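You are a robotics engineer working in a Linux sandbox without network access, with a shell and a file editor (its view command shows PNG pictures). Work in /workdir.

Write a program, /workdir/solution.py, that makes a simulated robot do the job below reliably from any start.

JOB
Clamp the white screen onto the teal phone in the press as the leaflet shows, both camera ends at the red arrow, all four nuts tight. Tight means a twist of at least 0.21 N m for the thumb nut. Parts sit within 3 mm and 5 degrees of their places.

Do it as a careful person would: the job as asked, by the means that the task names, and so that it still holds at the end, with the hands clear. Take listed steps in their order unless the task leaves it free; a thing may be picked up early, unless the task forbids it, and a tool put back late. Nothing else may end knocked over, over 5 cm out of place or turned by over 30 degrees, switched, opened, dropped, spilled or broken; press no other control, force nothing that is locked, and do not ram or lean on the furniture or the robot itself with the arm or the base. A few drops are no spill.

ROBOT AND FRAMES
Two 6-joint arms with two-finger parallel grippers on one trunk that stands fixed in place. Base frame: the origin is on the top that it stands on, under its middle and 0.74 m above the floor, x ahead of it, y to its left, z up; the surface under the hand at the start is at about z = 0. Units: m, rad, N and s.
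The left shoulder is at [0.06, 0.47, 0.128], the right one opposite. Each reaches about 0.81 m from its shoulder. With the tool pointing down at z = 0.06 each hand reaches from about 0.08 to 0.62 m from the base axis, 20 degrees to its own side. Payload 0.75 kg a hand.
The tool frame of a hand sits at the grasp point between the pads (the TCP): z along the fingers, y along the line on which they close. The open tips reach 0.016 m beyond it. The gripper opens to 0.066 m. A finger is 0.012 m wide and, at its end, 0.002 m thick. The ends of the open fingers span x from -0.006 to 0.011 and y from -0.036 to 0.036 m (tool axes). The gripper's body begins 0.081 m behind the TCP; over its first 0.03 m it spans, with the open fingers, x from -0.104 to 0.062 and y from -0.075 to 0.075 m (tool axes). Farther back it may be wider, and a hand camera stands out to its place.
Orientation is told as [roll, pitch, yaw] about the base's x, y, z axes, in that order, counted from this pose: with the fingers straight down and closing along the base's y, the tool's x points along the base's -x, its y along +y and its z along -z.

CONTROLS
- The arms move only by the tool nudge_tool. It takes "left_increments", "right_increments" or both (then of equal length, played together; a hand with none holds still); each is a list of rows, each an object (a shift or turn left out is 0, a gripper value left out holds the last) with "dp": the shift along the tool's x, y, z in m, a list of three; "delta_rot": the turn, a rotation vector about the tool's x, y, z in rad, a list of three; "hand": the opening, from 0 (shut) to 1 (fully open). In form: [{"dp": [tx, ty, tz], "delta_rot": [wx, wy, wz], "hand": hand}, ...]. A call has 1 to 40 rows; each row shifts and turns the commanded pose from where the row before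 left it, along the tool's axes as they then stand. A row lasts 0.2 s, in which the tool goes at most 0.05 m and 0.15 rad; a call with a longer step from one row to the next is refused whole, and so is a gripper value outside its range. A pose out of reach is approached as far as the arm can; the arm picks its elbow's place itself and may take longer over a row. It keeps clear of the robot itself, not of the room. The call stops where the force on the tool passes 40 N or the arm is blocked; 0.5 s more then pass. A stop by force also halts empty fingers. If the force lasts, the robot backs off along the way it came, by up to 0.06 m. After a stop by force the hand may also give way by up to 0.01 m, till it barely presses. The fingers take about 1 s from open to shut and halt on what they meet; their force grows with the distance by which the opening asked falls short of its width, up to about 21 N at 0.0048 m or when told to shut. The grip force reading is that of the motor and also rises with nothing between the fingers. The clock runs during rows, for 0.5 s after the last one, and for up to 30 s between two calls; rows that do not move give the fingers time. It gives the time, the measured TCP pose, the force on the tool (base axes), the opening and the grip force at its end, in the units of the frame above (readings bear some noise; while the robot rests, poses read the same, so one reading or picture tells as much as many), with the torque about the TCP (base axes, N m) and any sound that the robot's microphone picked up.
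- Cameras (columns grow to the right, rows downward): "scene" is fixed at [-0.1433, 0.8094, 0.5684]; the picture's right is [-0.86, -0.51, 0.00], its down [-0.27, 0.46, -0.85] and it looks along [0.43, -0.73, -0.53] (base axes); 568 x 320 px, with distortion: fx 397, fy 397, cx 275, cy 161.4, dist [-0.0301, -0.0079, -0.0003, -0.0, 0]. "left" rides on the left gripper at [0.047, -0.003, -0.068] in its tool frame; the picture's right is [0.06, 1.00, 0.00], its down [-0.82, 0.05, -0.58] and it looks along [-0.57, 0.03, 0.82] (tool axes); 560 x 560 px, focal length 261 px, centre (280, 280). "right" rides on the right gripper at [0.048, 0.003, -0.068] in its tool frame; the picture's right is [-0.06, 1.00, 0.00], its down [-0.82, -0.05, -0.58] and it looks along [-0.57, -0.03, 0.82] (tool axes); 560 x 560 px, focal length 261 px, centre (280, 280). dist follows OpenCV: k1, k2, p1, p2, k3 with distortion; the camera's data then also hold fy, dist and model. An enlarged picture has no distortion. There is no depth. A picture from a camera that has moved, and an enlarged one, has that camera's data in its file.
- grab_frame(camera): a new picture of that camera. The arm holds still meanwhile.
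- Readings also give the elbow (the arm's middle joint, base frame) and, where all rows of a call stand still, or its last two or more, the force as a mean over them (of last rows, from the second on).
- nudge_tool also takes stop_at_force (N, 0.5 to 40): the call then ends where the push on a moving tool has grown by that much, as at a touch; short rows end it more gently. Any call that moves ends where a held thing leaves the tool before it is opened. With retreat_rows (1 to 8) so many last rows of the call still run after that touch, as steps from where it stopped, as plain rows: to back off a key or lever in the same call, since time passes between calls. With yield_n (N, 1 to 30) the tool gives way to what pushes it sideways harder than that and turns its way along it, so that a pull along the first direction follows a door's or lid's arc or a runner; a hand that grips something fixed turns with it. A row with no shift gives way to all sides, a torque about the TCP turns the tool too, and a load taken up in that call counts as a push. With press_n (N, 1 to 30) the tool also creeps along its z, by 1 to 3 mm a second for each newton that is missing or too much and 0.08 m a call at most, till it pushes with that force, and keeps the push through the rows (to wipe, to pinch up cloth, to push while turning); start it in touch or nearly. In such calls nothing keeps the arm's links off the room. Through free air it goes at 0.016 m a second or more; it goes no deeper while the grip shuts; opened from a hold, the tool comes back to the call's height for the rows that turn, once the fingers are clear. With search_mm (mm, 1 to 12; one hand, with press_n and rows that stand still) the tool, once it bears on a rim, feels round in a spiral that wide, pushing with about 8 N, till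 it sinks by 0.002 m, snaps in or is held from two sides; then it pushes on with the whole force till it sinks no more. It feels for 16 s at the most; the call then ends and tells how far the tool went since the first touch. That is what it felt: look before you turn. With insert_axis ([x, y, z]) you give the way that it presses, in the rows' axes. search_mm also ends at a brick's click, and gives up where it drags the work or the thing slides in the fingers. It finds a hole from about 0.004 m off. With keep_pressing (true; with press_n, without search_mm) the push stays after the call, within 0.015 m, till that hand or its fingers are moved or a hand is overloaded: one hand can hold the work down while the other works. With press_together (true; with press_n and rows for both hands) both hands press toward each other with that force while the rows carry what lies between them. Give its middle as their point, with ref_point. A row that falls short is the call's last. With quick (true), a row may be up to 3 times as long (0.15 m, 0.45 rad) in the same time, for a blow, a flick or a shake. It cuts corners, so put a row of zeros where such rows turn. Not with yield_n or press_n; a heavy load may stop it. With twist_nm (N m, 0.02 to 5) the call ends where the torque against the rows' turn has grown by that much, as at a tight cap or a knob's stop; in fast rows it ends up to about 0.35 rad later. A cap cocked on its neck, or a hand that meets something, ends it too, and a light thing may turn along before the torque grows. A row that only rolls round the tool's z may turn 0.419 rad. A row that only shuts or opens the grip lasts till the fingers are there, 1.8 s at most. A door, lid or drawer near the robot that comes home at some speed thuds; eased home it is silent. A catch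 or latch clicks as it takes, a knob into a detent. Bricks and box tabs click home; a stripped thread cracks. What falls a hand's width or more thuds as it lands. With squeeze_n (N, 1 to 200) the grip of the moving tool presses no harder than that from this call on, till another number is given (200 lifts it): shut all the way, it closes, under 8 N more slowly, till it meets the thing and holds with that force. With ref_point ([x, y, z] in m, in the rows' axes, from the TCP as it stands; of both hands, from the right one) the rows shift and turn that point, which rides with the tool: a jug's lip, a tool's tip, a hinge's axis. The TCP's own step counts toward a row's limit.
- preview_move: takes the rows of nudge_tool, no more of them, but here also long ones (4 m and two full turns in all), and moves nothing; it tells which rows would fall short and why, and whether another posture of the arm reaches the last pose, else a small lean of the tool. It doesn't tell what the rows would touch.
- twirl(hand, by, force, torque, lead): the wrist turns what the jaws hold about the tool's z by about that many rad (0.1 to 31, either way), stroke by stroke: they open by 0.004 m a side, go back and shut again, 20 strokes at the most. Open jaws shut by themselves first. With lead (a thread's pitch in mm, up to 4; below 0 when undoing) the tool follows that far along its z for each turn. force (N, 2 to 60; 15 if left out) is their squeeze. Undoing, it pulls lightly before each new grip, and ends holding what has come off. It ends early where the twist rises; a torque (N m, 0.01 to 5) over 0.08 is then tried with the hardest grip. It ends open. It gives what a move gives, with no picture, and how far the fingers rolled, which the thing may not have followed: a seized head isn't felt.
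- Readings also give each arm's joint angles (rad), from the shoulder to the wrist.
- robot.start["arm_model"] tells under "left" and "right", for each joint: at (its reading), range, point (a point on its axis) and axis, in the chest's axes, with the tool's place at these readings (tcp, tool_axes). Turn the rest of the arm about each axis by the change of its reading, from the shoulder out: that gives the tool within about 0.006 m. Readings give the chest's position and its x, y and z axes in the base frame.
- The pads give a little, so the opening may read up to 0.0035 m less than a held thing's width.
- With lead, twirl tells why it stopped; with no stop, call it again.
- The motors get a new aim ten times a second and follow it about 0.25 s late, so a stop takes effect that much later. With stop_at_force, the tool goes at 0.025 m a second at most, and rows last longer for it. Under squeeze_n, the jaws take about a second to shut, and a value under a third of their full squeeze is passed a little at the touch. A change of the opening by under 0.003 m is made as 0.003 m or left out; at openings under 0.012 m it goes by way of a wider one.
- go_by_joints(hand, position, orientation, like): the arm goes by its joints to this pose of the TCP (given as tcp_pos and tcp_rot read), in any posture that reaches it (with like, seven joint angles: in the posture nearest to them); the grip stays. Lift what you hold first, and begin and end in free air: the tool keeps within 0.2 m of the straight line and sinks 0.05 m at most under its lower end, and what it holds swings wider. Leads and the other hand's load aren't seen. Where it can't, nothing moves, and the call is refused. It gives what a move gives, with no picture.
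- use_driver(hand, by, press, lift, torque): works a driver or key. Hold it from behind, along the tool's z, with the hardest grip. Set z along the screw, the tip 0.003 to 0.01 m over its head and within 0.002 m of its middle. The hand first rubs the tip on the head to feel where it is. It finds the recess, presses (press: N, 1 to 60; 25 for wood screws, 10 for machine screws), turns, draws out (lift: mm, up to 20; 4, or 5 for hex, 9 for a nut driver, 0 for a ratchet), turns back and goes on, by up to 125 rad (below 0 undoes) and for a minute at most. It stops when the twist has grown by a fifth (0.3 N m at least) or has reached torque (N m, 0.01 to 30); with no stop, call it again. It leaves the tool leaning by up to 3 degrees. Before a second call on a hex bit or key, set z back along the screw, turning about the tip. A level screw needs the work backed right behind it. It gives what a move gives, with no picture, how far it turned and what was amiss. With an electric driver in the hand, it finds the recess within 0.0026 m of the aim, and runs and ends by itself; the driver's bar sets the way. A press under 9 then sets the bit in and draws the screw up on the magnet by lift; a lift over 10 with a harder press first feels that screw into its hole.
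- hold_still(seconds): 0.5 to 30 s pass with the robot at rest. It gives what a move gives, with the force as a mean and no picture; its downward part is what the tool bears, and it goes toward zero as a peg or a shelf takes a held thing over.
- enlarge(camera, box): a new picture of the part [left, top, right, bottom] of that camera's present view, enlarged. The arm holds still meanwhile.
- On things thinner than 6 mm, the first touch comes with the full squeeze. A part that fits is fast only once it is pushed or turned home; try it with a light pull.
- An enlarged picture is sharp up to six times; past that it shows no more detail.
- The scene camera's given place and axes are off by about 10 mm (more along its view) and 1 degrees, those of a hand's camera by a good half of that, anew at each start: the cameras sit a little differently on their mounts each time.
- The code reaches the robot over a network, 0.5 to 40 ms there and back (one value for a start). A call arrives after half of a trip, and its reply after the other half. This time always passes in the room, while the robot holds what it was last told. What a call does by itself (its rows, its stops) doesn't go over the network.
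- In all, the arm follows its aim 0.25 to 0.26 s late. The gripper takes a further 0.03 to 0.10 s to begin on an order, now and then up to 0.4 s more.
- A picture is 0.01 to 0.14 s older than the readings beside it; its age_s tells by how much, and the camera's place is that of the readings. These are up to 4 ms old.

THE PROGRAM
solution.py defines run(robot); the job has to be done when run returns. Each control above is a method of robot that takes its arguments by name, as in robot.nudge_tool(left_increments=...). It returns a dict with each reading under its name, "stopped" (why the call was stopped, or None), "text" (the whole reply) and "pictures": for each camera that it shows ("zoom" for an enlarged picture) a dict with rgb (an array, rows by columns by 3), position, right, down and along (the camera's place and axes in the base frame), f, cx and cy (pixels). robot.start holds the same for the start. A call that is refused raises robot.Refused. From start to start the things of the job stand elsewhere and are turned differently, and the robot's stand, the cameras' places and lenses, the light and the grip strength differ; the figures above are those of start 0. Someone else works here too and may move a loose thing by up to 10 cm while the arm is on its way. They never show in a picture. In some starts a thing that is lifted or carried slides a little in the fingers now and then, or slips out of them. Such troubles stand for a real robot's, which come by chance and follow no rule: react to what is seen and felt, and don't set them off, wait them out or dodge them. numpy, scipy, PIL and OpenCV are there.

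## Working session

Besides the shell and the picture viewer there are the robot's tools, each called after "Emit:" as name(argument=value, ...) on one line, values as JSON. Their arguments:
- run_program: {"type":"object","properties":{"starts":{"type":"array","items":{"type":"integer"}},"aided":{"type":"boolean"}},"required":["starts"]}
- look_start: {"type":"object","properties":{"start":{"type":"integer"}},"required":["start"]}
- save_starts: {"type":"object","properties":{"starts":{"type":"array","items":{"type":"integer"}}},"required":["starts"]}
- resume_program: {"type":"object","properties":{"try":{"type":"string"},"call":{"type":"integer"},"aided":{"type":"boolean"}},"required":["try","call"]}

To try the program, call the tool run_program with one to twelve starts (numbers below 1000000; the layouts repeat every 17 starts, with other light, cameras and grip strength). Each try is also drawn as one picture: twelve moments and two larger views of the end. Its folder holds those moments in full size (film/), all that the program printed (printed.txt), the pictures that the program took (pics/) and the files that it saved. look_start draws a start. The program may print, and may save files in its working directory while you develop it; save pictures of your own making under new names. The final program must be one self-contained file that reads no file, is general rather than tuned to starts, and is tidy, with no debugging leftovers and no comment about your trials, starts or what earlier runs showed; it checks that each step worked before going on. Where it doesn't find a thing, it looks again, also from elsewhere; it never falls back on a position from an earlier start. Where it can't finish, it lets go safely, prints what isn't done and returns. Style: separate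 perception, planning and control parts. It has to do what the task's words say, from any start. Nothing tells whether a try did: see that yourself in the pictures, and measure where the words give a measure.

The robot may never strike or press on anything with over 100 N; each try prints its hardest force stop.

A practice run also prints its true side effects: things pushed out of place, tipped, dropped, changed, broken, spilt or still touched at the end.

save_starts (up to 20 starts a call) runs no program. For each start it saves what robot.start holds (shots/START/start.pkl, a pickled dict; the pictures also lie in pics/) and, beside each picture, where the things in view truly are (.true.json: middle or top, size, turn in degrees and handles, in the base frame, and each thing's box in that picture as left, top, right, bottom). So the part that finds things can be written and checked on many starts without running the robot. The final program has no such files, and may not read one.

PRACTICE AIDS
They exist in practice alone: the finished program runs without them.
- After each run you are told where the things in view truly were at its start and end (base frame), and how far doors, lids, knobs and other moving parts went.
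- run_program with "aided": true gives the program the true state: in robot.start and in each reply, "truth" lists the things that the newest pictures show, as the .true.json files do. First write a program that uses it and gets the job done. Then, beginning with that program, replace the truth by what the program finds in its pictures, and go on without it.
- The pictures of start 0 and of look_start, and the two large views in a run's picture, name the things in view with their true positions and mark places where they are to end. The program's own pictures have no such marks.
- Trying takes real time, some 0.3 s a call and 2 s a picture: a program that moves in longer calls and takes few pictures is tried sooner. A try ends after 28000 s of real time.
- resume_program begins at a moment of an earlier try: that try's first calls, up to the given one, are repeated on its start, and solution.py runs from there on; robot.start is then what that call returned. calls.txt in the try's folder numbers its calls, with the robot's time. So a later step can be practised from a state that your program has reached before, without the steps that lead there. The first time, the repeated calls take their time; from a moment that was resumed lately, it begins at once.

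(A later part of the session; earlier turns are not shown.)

```bash
cd /workdir; sed -n 1,60p solution.py; tail -120 solution.py; grep -n "^class \|^def \|^# " solution.py
```

```text
"""Loads the screen press as its leaflet shows and tightens the four thumb nuts.

The file has five parts: geometry, the things of the job, perception, planning and control,
followed by the job itself. Lengths are in millimetres and angles in radians; a pose is a
4 x 4 matrix, and a twist is a shift followed by a rotation vector.
"""
import itertools
from contextlib import contextmanager, suppress
from dataclasses import dataclass

import cv2
import numpy as np
from scipy.spatial import ConvexHull
from scipy.spatial.transform import Rotation

inv = np.linalg.inv
norm = np.linalg.norm


class Trouble(Exception):
    """A step did not work out."""


# ======================================================================================
# Geometry
# ======================================================================================

def rot_y(angle):
    c, s = np.cos(angle), np.sin(angle)
    return np.array([[c, 0, s], [0, 1, 0], [-s, 0, c]])


def rot_z(angle):
    c, s = np.cos(angle), np.sin(angle)
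    return np.array([[c, -s, 0], [s, c, 0], [0, 0, 1]])


def pose(position=(0, 0, 0), rotation=None):
    result = np.eye(4)
    result[:3, 3] = position
    if rotation is not None:
        result[:3, :3] = rotation
    return result


def level_pose(x, y, z=0.0, yaw=0.0):
    return pose((x, y, z), rot_z(yaw))


def from_twist(twist):
    return pose(twist[:3], cv2.Rodrigues(np.asarray(twist[3:], float))[0])


def to_twist(matrix):
    return np.r_[matrix[:3, 3], Rotation.from_matrix(matrix[:3, :3]).as_rotvec()]


def transform(matrix, points):
    return np.asarray(points) @ matrix[:3, :3].T + matrix[:3, 3]


    def fit_one(self, kind, seats):
        """Brings one thing of a kind to one of these seats, or a step nearer to that."""
        plan = self.planner.fitting(self.world.loose(kind), seats)
        if plan is None:
            for part in self.world.loose(kind):
                slide = self.planner.slide(part, seats)
                if slide:
                    self.dislodge(part, *slide)
                    break
            self.world.forget(kind)
            raise Trouble(f"no arm can bring a {kind.name} to its seat")
        self.planner.failures.append((plan.side, plan.part.place @ plan.grasp))
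        self.use(plan.side)
        if (kind is PLATE and plan.seat is not None
                and not overlaps(kind, plan.part.place, plan.goal)):
            # The carried plate will hide the press, so that is measured beforehand.
            self.travel(self.arm.joints(raised(plan.goal @ plan.grasp, 45)), WIDE_OPEN)
            self.calibration.loosen_press(2, 0.01)
            if self.world.sight_press(self.look()) is None:
                self.check_press()
        if self.take(plan):
            if plan.seat is None:
                self.put_down(plan.goal)
            elif kind is NUT:
                self.start_nut(plan.seat)
                self.fasten(plan.part)
            else:
                self.fit(plan.seat)
            self.planner.failures.pop()

    def advance(self, kind):
        """Does the next thing that the parts of a kind need."""
        world = self.world
        if self.unchecked:
            self.settle(self.unchecked)
        elif world.missing(kind):
            self.search(kind)
        elif kind is NUT:
            self.advance_nuts()
        else:
            self.fit_one(kind, world.free_seats(kind))

    def done(self, kind):
        if kind is NUT:
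            return len(self.tight) == 4
        return not self.unchecked and not self.world.free_seats(kind)

    def advance_nuts(self):
        """Does the next thing that the nuts need."""
        world, planner, press = self.world, self.planner, self.calibration.press()
        slack = [nut for nut in world.fitted(NUT) if nut not in self.tight]
        turners = [(planner.turner(press @ seat), press @ seat) for seat in world.free_seats(NUT)]
        seats = [inv(press) @ planner.leaning(side, place) for side, place in turners if side]
        if slack:
            self.go_to_nut(slack[0])
            self.fasten(slack[0])
        elif seats:
            self.fit_one(NUT, seats)
        else:
            raise Trouble("a stud is out of both arms' reach")

    def complete(self, kind):
        """Works on the parts of a kind until they are done, recovering from what goes wrong."""
        misses = 0
        for _ in range(16 + 7 * len(seats_of(kind))):
            if self.done(kind):
                return
            fitted = len(self.world.fitted()) + len(self.tight) - bool(self.unchecked)
            try:
                self.advance(kind)
            except Trouble as trouble:
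                misses += 1
                if misses == 8:
                    raise
                self.recover(trouble)
                if misses % 2 == 0:
                    with suppress(Trouble):
                        self.check_press()
                if misses == 4:
                    self.world.forget(kind)
            if len(self.world.fitted()) + len(self.tight) - bool(self.unchecked) > fitted:
                misses = 0
        if not self.done(kind):
            raise Trouble("the work does not get on")

    def work(self):
        self.survey()
        self.draw_in_press()
        for kind in LEAFLET_ORDER:
            self.complete(kind)
        self.tight.clear()  # Each nut may have eased the others, so all are gone over again.
        self.complete(NUT)
        for side in self.arms:
            self.park(side)

    def give_up(self):
        """Lets go, takes the hands clear as far as that can be done, and tells what is left."""
        self.let_go()
        for side in self.arms:
            with suppress(Trouble):
                self.park(side)
        for kind in LEAFLET_ORDER:
            if self.world.free_seats(kind):
                print(f"Not done: {len(self.world.free_seats(kind))} x {kind.name} not fitted.")
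        if self.unchecked:
            print(f"Not done: the last {self.unchecked.kind.name} is not checked in its seat.")
        if not self.done(NUT):
            print(f"Not done: {4 - len(self.tight)} of the 4 nuts not found tight.")


def run(robot):
    job = Job(robot)
    try:
        job.work()
    except Exception as trouble:
        print(f"Giving up: {trouble}.")
        job.give_up()
    else:
        print("Done: the press is loaded and all four nuts are tight.")
20:class Trouble(Exception):
24:# ======================================================================================
25:# Geometry
26:# ======================================================================================
28:def rot_y(angle):
33:def rot_z(angle):
38:def pose(position=(0, 0, 0), rotation=None):
46:def level_pose(x, y, z=0.0, yaw=0.0):
50:def from_twist(twist):
54:def to_twist(matrix):
58:def transform(matrix, points):
62:def shifted(matrix, offset):
66:def raised(matrix, height):
70:def yaw_of(matrix):
74:def tilt_of(matrix):
78:def levelled(matrix, height=None):
83:def unit(vector):
87:def wrap(angle, period=2 * np.pi):
91:def at_height(spots, height):
95:def circle(radius, count, centre=(0, 0)):
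100:def rectangle(x0, x1, y0, y1):
104:def rounded_rectangle(half_x, half_y, radius):
115:def tool_axes(yaw, tilt=0.0):
120:class Linkage:
171:# ======================================================================================
172:# The things of the job: what they look like and where they belong
173:# ======================================================================================
189:class Shape:
279:def grid(xs, ys):
283:def stud_shape():
291:def base_shape():
316:def block_shape():
347:def sleeve_shape():
359:def nut_shape():
379:def plate_shape():
399:def closed_press_shape():
414:def flat_shape(thickness, colour=None, width=58.0):
424:def phone_shape():
436:def bezel_shape():
451:def screen_shape():
462:def leaflet_shape():
483:def stand_shape():
493:def mat_shape():
503:def finger_corners(gap, side):
511:def fingers_shape(gap):
528:class Kind:
591:def held_shape(kind, gap):
597:def attitudes(kind):
607:def at_rest(kind, rotation):
617:def seats_of(kind):
630:# ======================================================================================
631:# Perception
632:# ======================================================================================
634:def log_colours(rgb):
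640:def label_colours(relative):
656:class View:
753:class Sighting:
766:class Matcher:
882:def best_of(sightings):
886:def spread(shift, lift, tilt, yaw):
891:def adjoint(matrix):
898:def on_plane(camera, rays, height):
904:def in_workspace(points):
908:def overlooks(camera, points, reach):
914:def table_colour_of(views, cameras):
927:def guesses(view, camera, kind, height, allowed, grounds):
964:class Calibration:
1047:class Part:
1063:class World:
1399:def either_way_up(matcher, sighting):
1408:def overlaps(kind, place, other):
1412:def over_seat(kind, offset):
1419:def ways_to_lie(kind, place):
1433:def settled(kind, place):
1441:def lookalikes(kind, place):
1447:def nearest_turn(kind, place, like):
1455:# ======================================================================================
1456:# Planning
1457:# ======================================================================================
1466:# Places on a flat part's edges that a fingertip can get at between the blocks.
1471:class Grip:
1489:def flat_grip(kind):
1510:def grasps(kind, tilt, ahead=PAD_CENTRE):
1520:def tipped_grasps(part, tilt):
1535:def breadth(kind, hold):
1540:def tips_of(tool, gap=0.0):
1545:def rise_over(kind, place):
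1550:def footed(kind, place, grasp):
1556:def turns_of(kind, place):
1562:def dragged(press, stud, way):
1571:def supposing(part, place):
1578:def box_points(x0, x1, half_y, z0, z1):
1583:def finger_points():
1604:class Transfer:
1617:class Planner:
2041:# ======================================================================================
2042:# Control
2043:# ======================================================================================
2045:def tool_reading(reply, side):
2050:def camera_reading(picture):
2055:class Stopped(Trouble):
2059:class Arm:
2248:# ======================================================================================
2249:# The job
2250:# ======================================================================================
2255:# Readings of the wrist's twist, which hold up to 0.07 N m of the joint's own friction.
2264:class Job:
2978:def run(robot):
```

Emit:
run_program(starts=[206,207,208,209,210,211])

```text
start 206: the program ran to its end; ended at 1570 s after 1219 calls; force stops 0; side effects: none; picture: runs/059_start206/film.png
truly, at the start (base frame, m): press base middle [0.365, -0.02, 0.028], turned -90.0 degrees; silicone pad middle [0.211, 0.208, 0.013], turned -93.0 degrees; teal phone body middle [0.218, 0.357, 0.014], turned -93.0 degrees; screen bezel middle [0.299, 0.203, 0.012], turned -93.0 degrees; white touch screen middle [0.306, 0.353, 0.012], turned -93.0 degrees; yellow cushion middle [0.387, 0.199, 0.014], turned -93.0 degrees; corner block middle [0.477, -0.011, 0.012], turned -9.0 degrees; spacer sleeve middle [0.132, -0.359, 0.011], turned 26.0 degrees; corner block middle [0.232, -0.017, 0.012], turned -152.0 degrees; spacer sleeve middle [0.242, 0.057, 0.011], turned 7.0 degrees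; corner block middle [0.165, -0.067, 0.012], turned -104.0 degrees; spacer sleeve middle [0.265, -0.396, 0.011], turned 160.0 degrees; corner block middle [0.196, -0.197, 0.012], turned 12.0 degrees; spacer sleeve middle [0.394, -0.452, 0.011], turned -56.0 degrees; pressure plate middle [0.455, -0.275, 0.02], turned -87.0 degrees; thumb nut middle [0.24, -0.07, 0.008], turned -76.0 degrees
truly, at the end (base frame, m): press base middle [0.364, -0.02, 0.028], turned -89.0 degrees; spacer sleeve middle [0.411, -0.105, 0.029], turned -155.0 degrees; spacer sleeve middle [0.319, -0.106, 0.029], turned -9.0 degrees; pressure plate middle [0.363, -0.019, 0.059], turned -89.0 degrees; thumb nut middle [0.317, 0.066, 0.057], turned -19.0 degrees; thumb nut middle [0.409, 0.067, 0.057], turned -149.0 degrees; thumb nut middle [0.319, -0.106, 0.057], turned -180.0 degrees; thumb nut middle [0.411, -0.105, 0.057], turned 103.0 degrees; phone parts rest middle [0.298, 0.278, 0.006], turned -93.0 degrees
Done: the press is loaded and all four nuts are tight.

start 207: the program ran to its end; ended at 1509 s after 1202 calls; force stops 0; side effects: none; picture: runs/059_start207/film.png
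truly, at the start (base frame, m): press base middle [0.302, -0.053, 0.028], turned 134.0 degrees; silicone pad middle [0.252, 0.213, 0.013], turned -100.0 degrees; teal phone body middle [0.277, 0.361, 0.014], turned -100.0 degrees; screen bezel middle [0.339, 0.199, 0.012], turned -100.0 degrees; white touch screen middle [0.364, 0.347, 0.012], turned -100.0 degrees; yellow cushion middle [0.426, 0.184, 0.014], turned -100.0 degrees; corner block middle [0.1, -0.259, 0.012], turned -119.0 degrees; spacer sleeve middle [0.385, -0.303, 0.011], turned -112.0 degrees; corner block middle [0.426, -0.312, 0.012], turned 1.0 degrees; spacer sleeve middle [0.3, -0.282, 0.011], turned 57.0 degrees; corner block middle [0.41, -0.368, 0.012], turned -121.0 degrees; spacer sleeve middle [0.482, 0.057, 0.011], turned -82.0 degrees; corner block middle [0.249, -0.325, 0.012], turned -172.0 degrees; spacer sleeve middle [0.042, -0.219, 0.011], turned -114.0 degrees; pressure plate middle [0.566, -0.399, 0.02], turned 125.0 degrees; thumb nut middle [0.33, -0.206, 0.008], turned 7.0 degrees
truly, at the end (base frame, m): press base middle [0.302, -0.053, 0.028], turned 134.0 degrees; pressure plate middle [0.302, -0.054, 0.059], turned -46.0 degrees; thumb nut middle [0.329, -0.146, 0.057], turned 19.0 degrees; thumb nut middle [0.274, 0.041, 0.057], turned 148.0 degrees; thumb nut middle [0.209, -0.023, 0.057], turned 131.0 degrees; thumb nut middle [0.395, -0.082, 0.057], turned 85.0 degrees; phone parts rest middle [0.347, 0.273, 0.006], turned -100.0 degrees
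Done: the press is loaded and all four nuts are tight.

start 208: the program ran to its end; ended at 1747 s after 1352 calls; force stops 0; side effects: none; picture: runs/059_start208/film.png
truly, at the start (base frame, m): press base middle [0.392, -0.068, 0.028], turned -90.0 degrees; silicone pad middle [0.246, 0.187, 0.013], turned -72.0 degrees; teal phone body middle [0.199, 0.329, 0.014], turned -72.0 degrees; screen bezel middle [0.33, 0.214, 0.012], turned -72.0 degrees; white touch screen middle [0.282, 0.357, 0.012], turned -72.0 degrees; yellow cushion middle [0.413, 0.242, 0.014], turned -72.0 degrees; corner block middle [0.324, -0.223, 0.012], turned -76.0 degrees; spacer sleeve middle [0.255, -0.037, 0.011], turned 167.0 degrees; corner block middle [0.274, -0.14, 0.012], turned 147.0 degrees; spacer sleeve middle [0.274, 0.053, 0.011], turned -44.0 degrees; corner block middle [0.367, -0.315, 0.012], turned -164.0 degrees; spacer sleeve middle [0.445, -0.428, 0.011], turned 164.0 degrees; corner block middle [0.273, -0.206, 0.012], turned -7.0 degrees; spacer sleeve middle [0.38, -0.248, 0.011], turned -65.0 degrees; pressure plate middle [0.47, -0.29, 0.02], turned -90.0 degrees; thumb nut middle [0.283, -0.091, 0.008], turned 99.0 degrees
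truly, at the end (base frame, m): press base middle [0.394, -0.037, 0.028], turned -79.0 degrees; pressure plate middle [0.395, -0.037, 0.059], turned -79.0 degrees; thumb nut middle [0.366, -0.13, 0.057], turned 96.0 degrees; thumb nut middle [0.332, 0.038, 0.057], turned -73.0 degrees; thumb nut middle [0.423, 0.056, 0.057], turned 73.0 degrees; thumb nut middle [0.456, -0.112, 0.057], turned 158.0 degrees; phone parts rest middle [0.302, 0.284, 0.006], turned -72.0 degrees
Done: the press is loaded and all four nuts are tight.

start 209: the program ran to its end; ended at 1560 s after 1185 calls; force stops 0; side effects: none; picture: runs/059_start209/film.png
truly, at the start (base frame, m): press base middle [0.256, -0.012, 0.028], turned -165.0 degrees; silicone pad middle [0.286, 0.18, 0.013], turned -84.0 degrees; teal phone body middle [0.271, 0.329, 0.014], turned -84.0 degrees; screen bezel middle [0.373, 0.188, 0.012], turned -84.0 degrees; white touch screen middle [0.359, 0.337, 0.012], turned -84.0 degrees; yellow cushion middle [0.461, 0.197, 0.014], turned -84.0 degrees; corner block middle [0.243, -0.341, 0.012], turned 142.0 degrees; spacer sleeve middle [0.177, -0.265, 0.011], turned 175.0 degrees; corner block middle [0.113, -0.216, 0.012], turned 76.0 degrees; spacer sleeve middle [0.48, 0.07, 0.011], turned -4.0 degrees; corner block middle [0.273, -0.256, 0.012], turned 102.0 degrees; spacer sleeve middle [0.251, -0.168, 0.011], turned -73.0 degrees; corner block middle [0.448, -0.151, 0.012], turned -82.0 degrees; spacer sleeve middle [0.337, -0.463, 0.011], turned 159.0 degrees; pressure plate middle [0.511, -0.38, 0.02], turned -3.0 degrees; thumb nut middle [0.409, -0.024, 0.008], turned 145.0 degrees
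truly, at the end (base frame, m): press base middle [0.256, -0.012, 0.028], turned -164.0 degrees; spacer sleeve middle [0.352, -0.033, 0.029], turned 176.0 degrees; pressure plate middle [0.257, -0.012, 0.059], turned 15.0 degrees; thumb nut middle [0.327, 0.056, 0.057], turned -161.0 degrees; thumb nut middle [0.351, -0.033, 0.057], turned 1.0 degrees; thumb nut middle [0.161, 0.01, 0.057], turned 46.0 degrees; thumb nut middle [0.186, -0.079, 0.057], turned -32.0 degrees; phone parts rest middle [0.362, 0.262, 0.006], turned -84.0 degrees
Trying again: the nut sits askew in the fingers.
Done: the press is loaded and all four nuts are tight.

start 210: the program ran to its end; ended at 1650 s after 1268 calls; force stops 0; side effects: none; picture: runs/059_start210/film.png
truly, at the start (base frame, m): press base middle [0.365, -0.03, 0.028], turned -90.0 degrees; silicone pad middle [0.244, 0.199, 0.013], turned -79.0 degrees; teal phone body middle [0.217, 0.347, 0.014], turned -79.0 degrees; screen bezel middle [0.331, 0.216, 0.012], turned -79.0 degrees; white touch screen middle [0.303, 0.363, 0.012], turned -79.0 degrees; yellow cushion middle [0.417, 0.232, 0.014], turned -79.0 degrees; corner block middle [0.369, -0.178, 0.012], turned -174.0 degrees; spacer sleeve middle [0.231, -0.034, 0.011], turned -8.0 degrees; corner block middle [0.397, -0.31, 0.012], turned 63.0 degrees; spacer sleeve middle [0.217, -0.261, 0.011], turned -137.0 degrees; corner block middle [0.269, -0.276, 0.012], turned -28.0 degrees; spacer sleeve middle [0.109, -0.189, 0.011], turned -20.0 degrees; corner block middle [0.415, -0.382, 0.012], turned -171.0 degrees; spacer sleeve middle [0.149, -0.119, 0.011], turned 13.0 degrees; pressure plate middle [0.589, -0.363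, 0.02], turned 163.0 degrees; thumb nut middle [0.467, -0.201, 0.008], turned 62.0 degrees
truly, at the end (base frame, m): press base middle [0.364, -0.03, 0.028], turned -91.0 degrees; pressure plate middle [0.365, -0.03, 0.059], turned -90.0 degrees; thumb nut middle [0.319, 0.056, 0.057], turned 87.0 degrees; thumb nut middle [0.317, -0.116, 0.057], turned 110.0 degrees; thumb nut middle [0.411, 0.055, 0.057], turned -67.0 degrees; thumb nut middle [0.409, -0.117, 0.057], turned 78.0 degrees; phone parts rest middle [0.313, 0.289, 0.006], turned -79.0 degrees
Done: the press is loaded and all four nuts are tight.

start 211: the program ran to its end; ended at 1607 s after 1227 calls; force stops 0; side effects: none; picture: runs/059_start211/film.png
truly, at the start (base frame, m): press base middle [0.3, -0.032, 0.028], turned -5.0 degrees; silicone pad middle [0.241, 0.189, 0.013], turned -86.0 degrees; teal phone body middle [0.23, 0.338, 0.014], turned -86.0 degrees; screen bezel middle [0.329, 0.195, 0.012], turned -86.0 degrees; white touch screen middle [0.318, 0.344, 0.012], turned -86.0 degrees; yellow cushion middle [0.416, 0.201, 0.014], turned -86.0 degrees; corner block middle [0.44, 0.042, 0.012], turned -60.0 degrees; spacer sleeve middle [0.056, 0.092, 0.011], turned -122.0 degrees; corner block middle [0.366, -0.197, 0.012], turned 115.0 degrees; spacer sleeve middle [0.223, -0.323, 0.011], turned -139.0 degrees; corner block middle [0.112, -0.138, 0.012], turned -152.0 degrees; spacer sleeve middle [-0.008, -0.321, 0.011], turned 79.0 degrees; corner block middle [0.121, 0.059, 0.012], turned 37.0 degrees; spacer sleeve middle [0.14, -0.198, 0.011], turned -3.0 degrees; pressure plate middle [0.527, -0.294, 0.02], turned -173.0 degrees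; thumb nut middle [0.328, -0.14, 0.008], turned 28.0 degrees
truly, at the end (base frame, m): press base middle [0.296, -0.019, 0.028], turned 0.0 degrees; spacer sleeve middle [0.21, -0.066, 0.029], turned -100.0 degrees; pressure plate middle [0.295, -0.02, 0.059], turned -180.0 degrees; thumb nut middle [0.21, -0.066, 0.057], turned 54.0 degrees; thumb nut middle [0.21, 0.026, 0.057], turned -33.0 degrees; thumb nut middle [0.382, -0.065, 0.057], turned 99.0 degrees; thumb nut middle [0.382, 0.027, 0.057], turned -130.0 degrees; phone parts rest middle [0.319, 0.269, 0.006], turned -86.0 degrees
Done: the press is loaded and all four nuts are tight.
```

```bash
cd /workdir; ls runs | tail -8; md5sum solution.py; cp solution.py tmp/final_059.py; ls runs/059_start206 runs/059_start206/film; for s in 206 207 208 209 210 211; do echo == $s; cat runs/059_start$s/printed.txt; done; tail -5 runs/059_start206/calls.txt
```

```text
057_start203
058_start203
059_start206
059_start207
059_start208
059_start209
059_start210
059_start211
fd588cf3c14f6be0b8808f17c8bcb81a  solution.py
runs/059_start206:
calls.txt
film
film.png
pics
printed.txt
solution.py

runs/059_start206/film:
00_0s.png
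01_44s.png
02_95s.png
03_155s.png
04_250s.png
05_361s.png
06_552s.png
07_759s.png
08_933s.png
09_1096s.png
10_1354s.png
11_1570s.png
== 206
Done: the press is loaded and all four nuts are tight.
== 207
Done: the press is loaded and all four nuts are tight.
== 208
Done: the press is loaded and all four nuts are tight.
== 209
Trying again: the nut sits askew in the fingers.
Done: the press is loaded and all four nuts are tight.
== 210
Done: the press is loaded and all four nuts are tight.
== 211
Done: the press is loaded and all four nuts are tight.
1215 1561.6 s nudge_tool
1216 1564.2 s nudge_tool
1217 1564.9 s nudge_tool
1218 1565.0 s grab_frame
1219 1569.7 s nudge_tool
```

View /workdir/runs/059_start208/film.png

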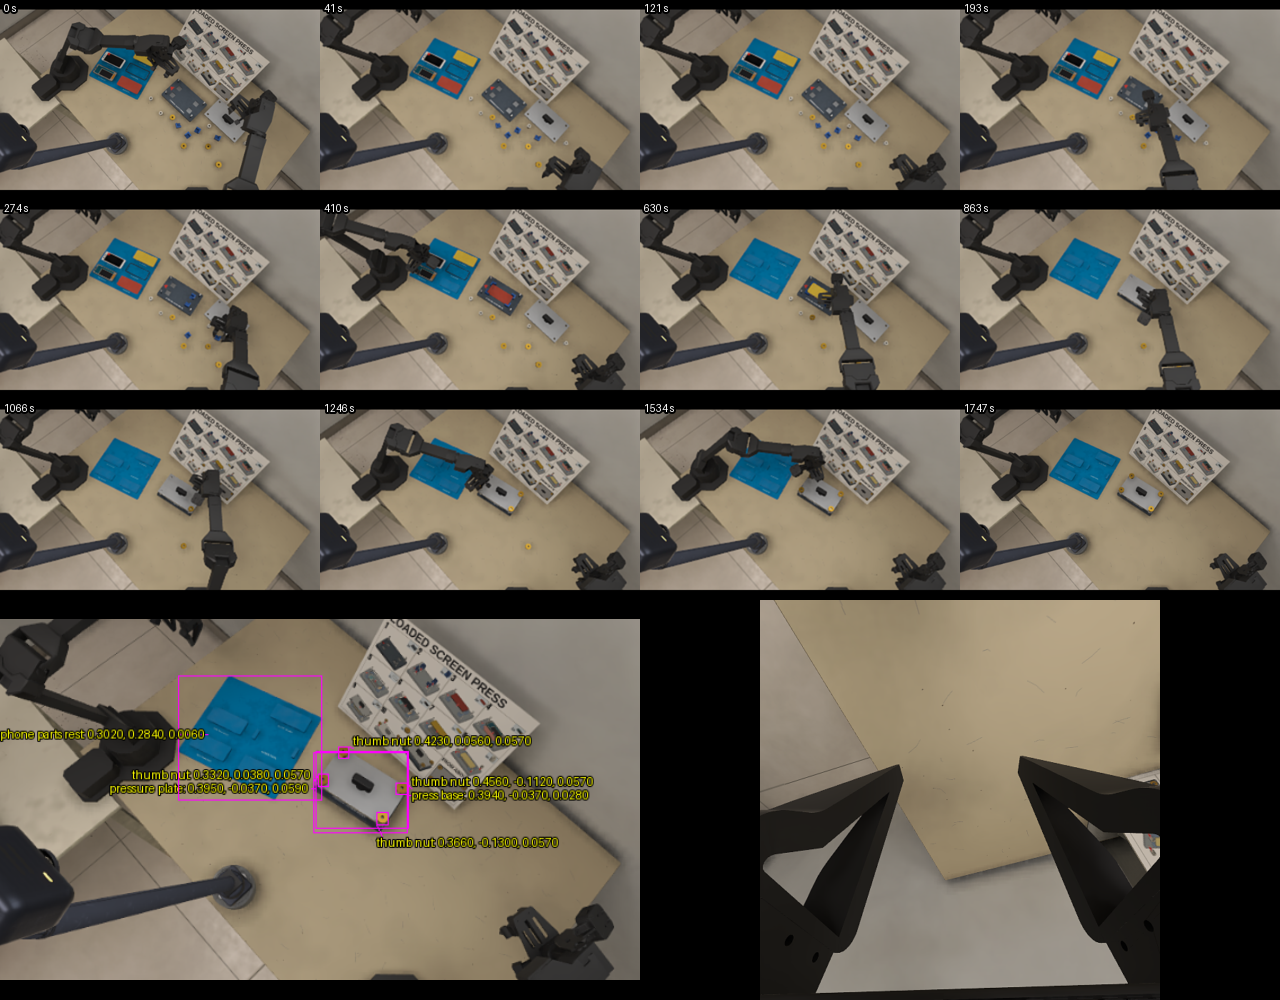

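Emit:
run_program(starts=[212,213,214,215,216,271])

```text
start 212: the program ran to its end; ended at 1597 s after 1222 calls; force stops 0; side effects: none; picture: runs/060_start212/film.png
truly, at the start (base frame, m): press base middle [0.339, 0.08, 0.028], turned -96.0 degrees; silicone pad middle [0.278, 0.292, 0.013], turned -83.0 degrees; teal phone body middle [0.26, 0.441, 0.014], turned -83.0 degrees; screen bezel middle [0.365, 0.303, 0.012], turned -83.0 degrees; white touch screen middle [0.347, 0.451, 0.012], turned -83.0 degrees; yellow cushion middle [0.453, 0.313, 0.014], turned -83.0 degrees; corner block middle [0.337, -0.116, 0.012], turned 29.0 degrees; spacer sleeve middle [0.502, -0.029, 0.011], turned 82.0 degrees; corner block middle [0.208, -0.283, 0.012], turned -66.0 degrees; spacer sleeve middle [0.461, -0.021, 0.011], turned 125.0 degrees; corner block middle [0.159, 0.128, 0.012], turned -164.0 degrees; spacer sleeve middle [0.122, 0.076, 0.011], turned 74.0 degrees; corner block middle [0.191, 0.012, 0.012], turned -45.0 degrees; spacer sleeve middle [0.456, -0.347, 0.011], turned 85.0 degrees; pressure plate middle [0.461, -0.181, 0.02], turned -87.0 degrees; thumb nut middle [0.235, -0.072, 0.008], turned 6.0 degrees
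truly, at the end (base frame, m): press base middle [0.338, 0.08, 0.028], turned -97.0 degrees; pressure plate middle [0.339, 0.08, 0.059], turned -97.0 degrees; thumb nut middle [0.394, 0.16, 0.057], turned 31.0 degrees; thumb nut middle [0.302, 0.17, 0.057], turned -180.0 degrees; thumb nut middle [0.282, 0.0, 0.057], turned 146.0 degrees; thumb nut middle [0.374, -0.011, 0.057], turned -1.0 degrees; phone parts rest middle [0.352, 0.377, 0.006], turned -83.0 degrees
Done: the press is loaded and all four nuts are tight.

start 213: the program ran to its end; ended at 1538 s after 1200 calls; force stops 0; side effects: none; picture: runs/060_start213/film.png
truly, at the start (base frame, m): press base middle [0.236, -0.051, 0.028], turned -83.0 degrees; silicone pad middle [0.254, 0.173, 0.013], turned -67.0 degrees; teal phone body middle [0.196, 0.312, 0.014], turned -67.0 degrees; screen bezel middle [0.335, 0.208, 0.012], turned -67.0 degrees; white touch screen middle [0.277, 0.346, 0.012], turned -67.0 degrees; yellow cushion middle [0.416, 0.242, 0.014], turned -67.0 degrees; corner block middle [0.188, -0.478, 0.012], turned -65.0 degrees; spacer sleeve middle [0.084, -0.143, 0.011], turned -140.0 degrees; corner block middle [0.307, -0.241, 0.012], turned -64.0 degrees; corner block middle [0.351, -0.048, 0.012], turned -64.0 degrees; spacer sleeve middle [0.488, -0.138, 0.011], turned -130.0 degrees; corner block middle [0.293, -0.289, 0.012], turned -143.0 degrees; spacer sleeve middle [0.272, -0.455, 0.011], turned 175.0 degrees; pressure plate middle [0.47, -0.29, 0.02], turned -90.0 degrees; thumb nut middle [0.388, -0.135, 0.008], turned -144.0 degrees; thumb nut middle [0.365, -0.225, 0.008], turned 84.0 degrees
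truly, at the end (base frame, m): press base middle [0.236, -0.051, 0.028], turned -83.0 degrees; spacer sleeve middle [0.292, -0.131, 0.029], turned -62.0 degrees; pressure plate middle [0.235, -0.052, 0.059], turned -83.0 degrees; thumb nut middle [0.201, -0.142, 0.057], turned -123.0 degrees; thumb nut middle [0.292, -0.13, 0.057], turned 114.0 degrees; thumb nut middle [0.179, 0.029, 0.057], turned 80.0 degrees; thumb nut middle [0.271, 0.04, 0.057], turned -145.0 degrees; phone parts rest middle [0.302, 0.275, 0.006], turned -67.0 degrees
Done: the press is loaded and all four nuts are tight.

start 214: the program ran to its end; ended at 1636 s after 1256 calls; force stops 1, the hardest at 40 N; side effects: none; picture: runs/060_start214/film.png
truly, at the start (base frame, m): press base middle [0.363, 0.068, 0.028], turned -110.0 degrees; silicone pad middle [0.203, 0.332, 0.013], turned -97.0 degrees; teal phone body middle [0.221, 0.481, 0.014], turned -97.0 degrees; screen bezel middle [0.29, 0.321, 0.012], turned -97.0 degrees; white touch screen middle [0.309, 0.47, 0.012], turned -97.0 degrees; yellow cushion middle [0.378, 0.31, 0.014], turned -97.0 degrees; corner block middle [0.298, -0.238, 0.012], turned -134.0 degrees; spacer sleeve middle [0.189, -0.255, 0.011], turned -153.0 degrees; corner block middle [0.236, 0.133, 0.012], turned 11.0 degrees; spacer sleeve middle [0.412, -0.376, 0.011], turned -173.0 degrees; corner block middle [0.219, -0.336, 0.012], turned -49.0 degrees; spacer sleeve middle [0.256, -0.163, 0.011], turned -5.0 degrees; corner block middle [0.169, 0.049, 0.012], turned 17.0 degrees; spacer sleeve middle [0.217, -0.092, 0.011], turned 149.0 degrees; pressure plate middle [0.445, -0.25, 0.02], turned -180.0 degrees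; thumb nut middle [0.388, -0.093, 0.008], turned -118.0 degrees
truly, at the end (base frame, m): press base middle [0.362, 0.069, 0.028], turned -110.0 degrees; pressure plate middle [0.361, 0.068, 0.059], turned -110.0 degrees; thumb nut middle [0.376, -0.028, 0.057], turned -100.0 degrees; thumb nut middle [0.348, 0.165, 0.057], turned 115.0 degrees; thumb nut middle [0.435, 0.134, 0.057], turned 169.0 degrees; thumb nut middle [0.289, 0.004, 0.057], turned -133.0 degrees; phone parts rest middle [0.295, 0.396, 0.006], turned -97.0 degrees
Trying again: stopped in row 9 (left hand): the force on the tool passed its limit at 40 N (the readings are from after the stop); the commanded pose is now the measured one.
Done: the press is loaded and all four nuts are tight.

start 215: the program ran to its end; ended at 1619 s after 1238 calls; force stops 0; side effects: none; picture: runs/060_start215/film.png
truly, at the start (base frame, m): press base middle [0.361, -0.032, 0.028], turned 90.0 degrees; silicone pad middle [0.196, 0.254, 0.013], turned -110.0 degrees; teal phone body middle [0.248, 0.395, 0.014], turned -110.0 degrees; screen bezel middle [0.278, 0.224, 0.012], turned -110.0 degrees; white touch screen middle [0.331, 0.364, 0.012], turned -110.0 degrees; yellow cushion middle [0.361, 0.193, 0.014], turned -110.0 degrees; corner block middle [0.372, -0.196, 0.012], turned -124.0 degrees; spacer sleeve middle [0.256, -0.025, 0.011], turned 151.0 degrees; corner block middle [0.227, 0.052, 0.012], turned 159.0 degrees; spacer sleeve middle [0.383, -0.443, 0.011], turned -139.0 degrees; corner block middle [0.247, -0.444, 0.012], turned -17.0 degrees; spacer sleeve middle [0.212, -0.294, 0.011], turned -4.0 degrees; corner block middle [0.125, -0.107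, 0.012], turned -53.0 degrees; spacer sleeve middle [0.243, -0.092, 0.011], turned 25.0 degrees; pressure plate middle [0.47, -0.29, 0.02], turned -90.0 degrees; thumb nut middle [0.302, -0.217, 0.008], turned 106.0 degrees
truly, at the end (base frame, m): press base middle [0.36, -0.032, 0.028], turned 89.0 degrees; spacer sleeve middle [0.313, -0.118, 0.029], turned 26.0 degrees; pressure plate middle [0.361, -0.031, 0.059], turned -91.0 degrees; thumb nut middle [0.313, -0.118, 0.057], turned 125.0 degrees; thumb nut middle [0.405, -0.119, 0.057], turned -151.0 degrees; thumb nut middle [0.315, 0.054, 0.057], turned 85.0 degrees; thumb nut middle [0.407, 0.053, 0.057], turned 92.0 degrees; phone parts rest middle [0.301, 0.295, 0.006], turned -110.0 degrees
Trying again: the nut sits askew in the fingers.
Trying again: the nut sits askew in the fingers.
Done: the press is loaded and all four nuts are tight.

start 216: the program ran to its end; ended at 1551 s after 1198 calls; force stops 1, the hardest at 40 N; side effects: none; picture: runs/060_start216/film.png
truly, at the start (base frame, m): press base middle [0.382, 0.061, 0.028], turned -72.0 degrees; silicone pad middle [0.292, 0.272, 0.013], turned -88.0 degrees; teal phone body middle [0.285, 0.421, 0.014], turned -88.0 degrees; screen bezel middle [0.38, 0.275, 0.012], turned -88.0 degrees; white touch screen middle [0.373, 0.425, 0.012], turned -88.0 degrees; yellow cushion middle [0.468, 0.279, 0.014], turned -88.0 degrees; corner block middle [0.22, 0.046, 0.012], turned -27.0 degrees; spacer sleeve middle [0.186, 0.105, 0.011], turned -67.0 degrees; corner block middle [0.017, -0.145, 0.012], turned 145.0 degrees; spacer sleeve middle [0.371, -0.397, 0.011], turned 176.0 degrees; corner block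 middle [0.205, -0.143, 0.012], turned -39.0 degrees; spacer sleeve middle [0.139, 0.057, 0.011], turned -91.0 degrees; corner block middle [0.277, -0.373, 0.012], turned -20.0 degrees; spacer sleeve middle [0.359, -0.333, 0.011], turned 37.0 degrees; pressure plate middle [0.461, -0.223, 0.02], turned -94.0 degrees; thumb nut middle [0.227, -0.038, 0.008], turned 73.0 degrees
truly, at the end (base frame, m): press base middle [0.351, 0.04, 0.028], turned -89.0 degrees; spacer sleeve middle [0.303, 0.125, 0.029], turned -37.0 degrees; spacer sleeve middle [0.307, -0.047, 0.029], turned 69.0 degrees; pressure plate middle [0.352, 0.04, 0.059], turned -89.0 degrees; thumb nut middle [0.307, -0.047, 0.057], turned 47.0 degrees; thumb nut middle [0.396, 0.127, 0.057], turned 99.0 degrees; thumb nut middle [0.304, 0.125, 0.057], turned 155.0 degrees; thumb nut middle [0.399, -0.045, 0.057], turned 78.0 degrees; phone parts rest middle [0.372, 0.35, 0.006], turned -88.0 degrees
Done: the press is loaded and all four nuts are tight.

start 271: the program ran to its end; ended at 1665 s after 1188 calls; force stops 0; side effects: none; picture: runs/060_start271/film.png
truly, at the start (base frame, m): press base middle [0.398, 0.0, 0.028], turned -2.0 degrees; silicone pad middle [0.252, 0.345, 0.013], turned -98.0 degrees; teal phone body middle [0.273, 0.494, 0.014], turned -98.0 degrees; screen bezel middle [0.339, 0.333, 0.012], turned -98.0 degrees; white touch screen middle [0.36, 0.481, 0.012], turned -98.0 degrees; yellow cushion middle [0.426, 0.32, 0.014], turned -98.0 degrees; corner block middle [0.336, 0.103, 0.012], turned -42.0 degrees; spacer sleeve middle [0.132, -0.268, 0.011], turned 81.0 degrees; corner block middle [0.337, -0.228, 0.012], turned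 103.0 degrees; spacer sleeve middle [0.219, 0.207, 0.011], turned 8.0 degrees; corner block middle [0.274, 0.156, 0.012], turned 2.0 degrees; spacer sleeve middle [0.335, -0.145, 0.011], turned 178.0 degrees; corner block middle [0.169, 0.025, 0.012], turned -87.0 degrees; spacer sleeve middle [0.107, -0.126, 0.011], turned -142.0 degrees; pressure plate middle [0.441, -0.25, 0.02], turned -87.0 degrees; thumb nut middle [0.187, 0.088, 0.008], turned 163.0 degrees
truly, at the end (base frame, m): press base middle [0.358, -0.008, 0.028], turned 7.0 degrees; spacer sleeve middle [0.45, -0.043, 0.029], turned 28.0 degrees; pressure plate middle [0.359, -0.007, 0.059], turned -173.0 degrees; thumb nut middle [0.268, 0.028, 0.057], turned -158.0 degrees; thumb nut middle [0.278, -0.064, 0.057], turned 87.0 degrees; thumb nut middle [0.449, -0.044, 0.057], turned -101.0 degrees; thumb nut middle [0.439, 0.048, 0.057], turned -105.0 degrees; phone parts rest middle [0.346, 0.407, 0.006], turned -98.0 degrees
Done: the press is loaded and all four nuts are tight.
```

```bash
cd /workdir; md5sum solution.py tmp/final_059.py; for s in 214 216; do echo == $s; cat runs/060_start$s/printed.txt; grep -n -i "stop" runs/060_start$s/calls.txt | head; head -3 runs/060_start$s/calls.txt; ls runs/060_start$s/pics | wc -l; ls runs/060_start$s/pics | head -6; done; cat tmp/pv.py
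```

```text
fd588cf3c14f6be0b8808f17c8bcb81a  solution.py
fd588cf3c14f6be0b8808f17c8bcb81a  tmp/final_059.py
== 214
Trying again: stopped in row 9 (left hand): the force on the tool passed its limit at 40 N (the readings are from after the stop); the commanded pose is now the measured one.
Done: the press is loaded and all four nuts are tight.
1 5.0 s nudge_tool
2 6.9 s nudge_tool
3 7.6 s nudge_tool
492
000_left.json
000_left.png
000_right.json
000_right.png
000_scene.json
000_scene.png
== 216
Done: the press is loaded and all four nuts are tight.
1 3.8 s nudge_tool
2 6.9 s nudge_tool
3 7.6 s nudge_tool
488
000_left.json
000_left.png
000_right.json
000_right.png
000_scene.json
000_scene.png
import sys,glob,os,cv2,numpy as np
run,cols,S,a,b=sys.argv[1],*map(int,sys.argv[2:6])
fs=[f for f in sorted(glob.glob(f'/workdir/runs/{run}/pics/*.png'),key=lambda f:int(os.path.basename(f).split('_')[0])) if a<=int(os.path.basename(f).split('_')[0])<=b]
ims=[]
for f in fs:
    im=cv2.resize(cv2.imread(f)[::-1,::-1],(S,S),interpolation=cv2.INTER_AREA);im=(255*(im/255)**.8).astype('u1')
    cv2.putText(im,os.path.basename(f)[:-4],(5,20),0,0.6,(0,0,255),2);ims.append(im)
while len(ims)%cols: ims.append(0*ims[0])
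cv2.imwrite('/workdir/tmp/a.png',np.vstack([np.hstack(ims[i:i+cols]) for i in range(0,len(ims),cols)]))
```

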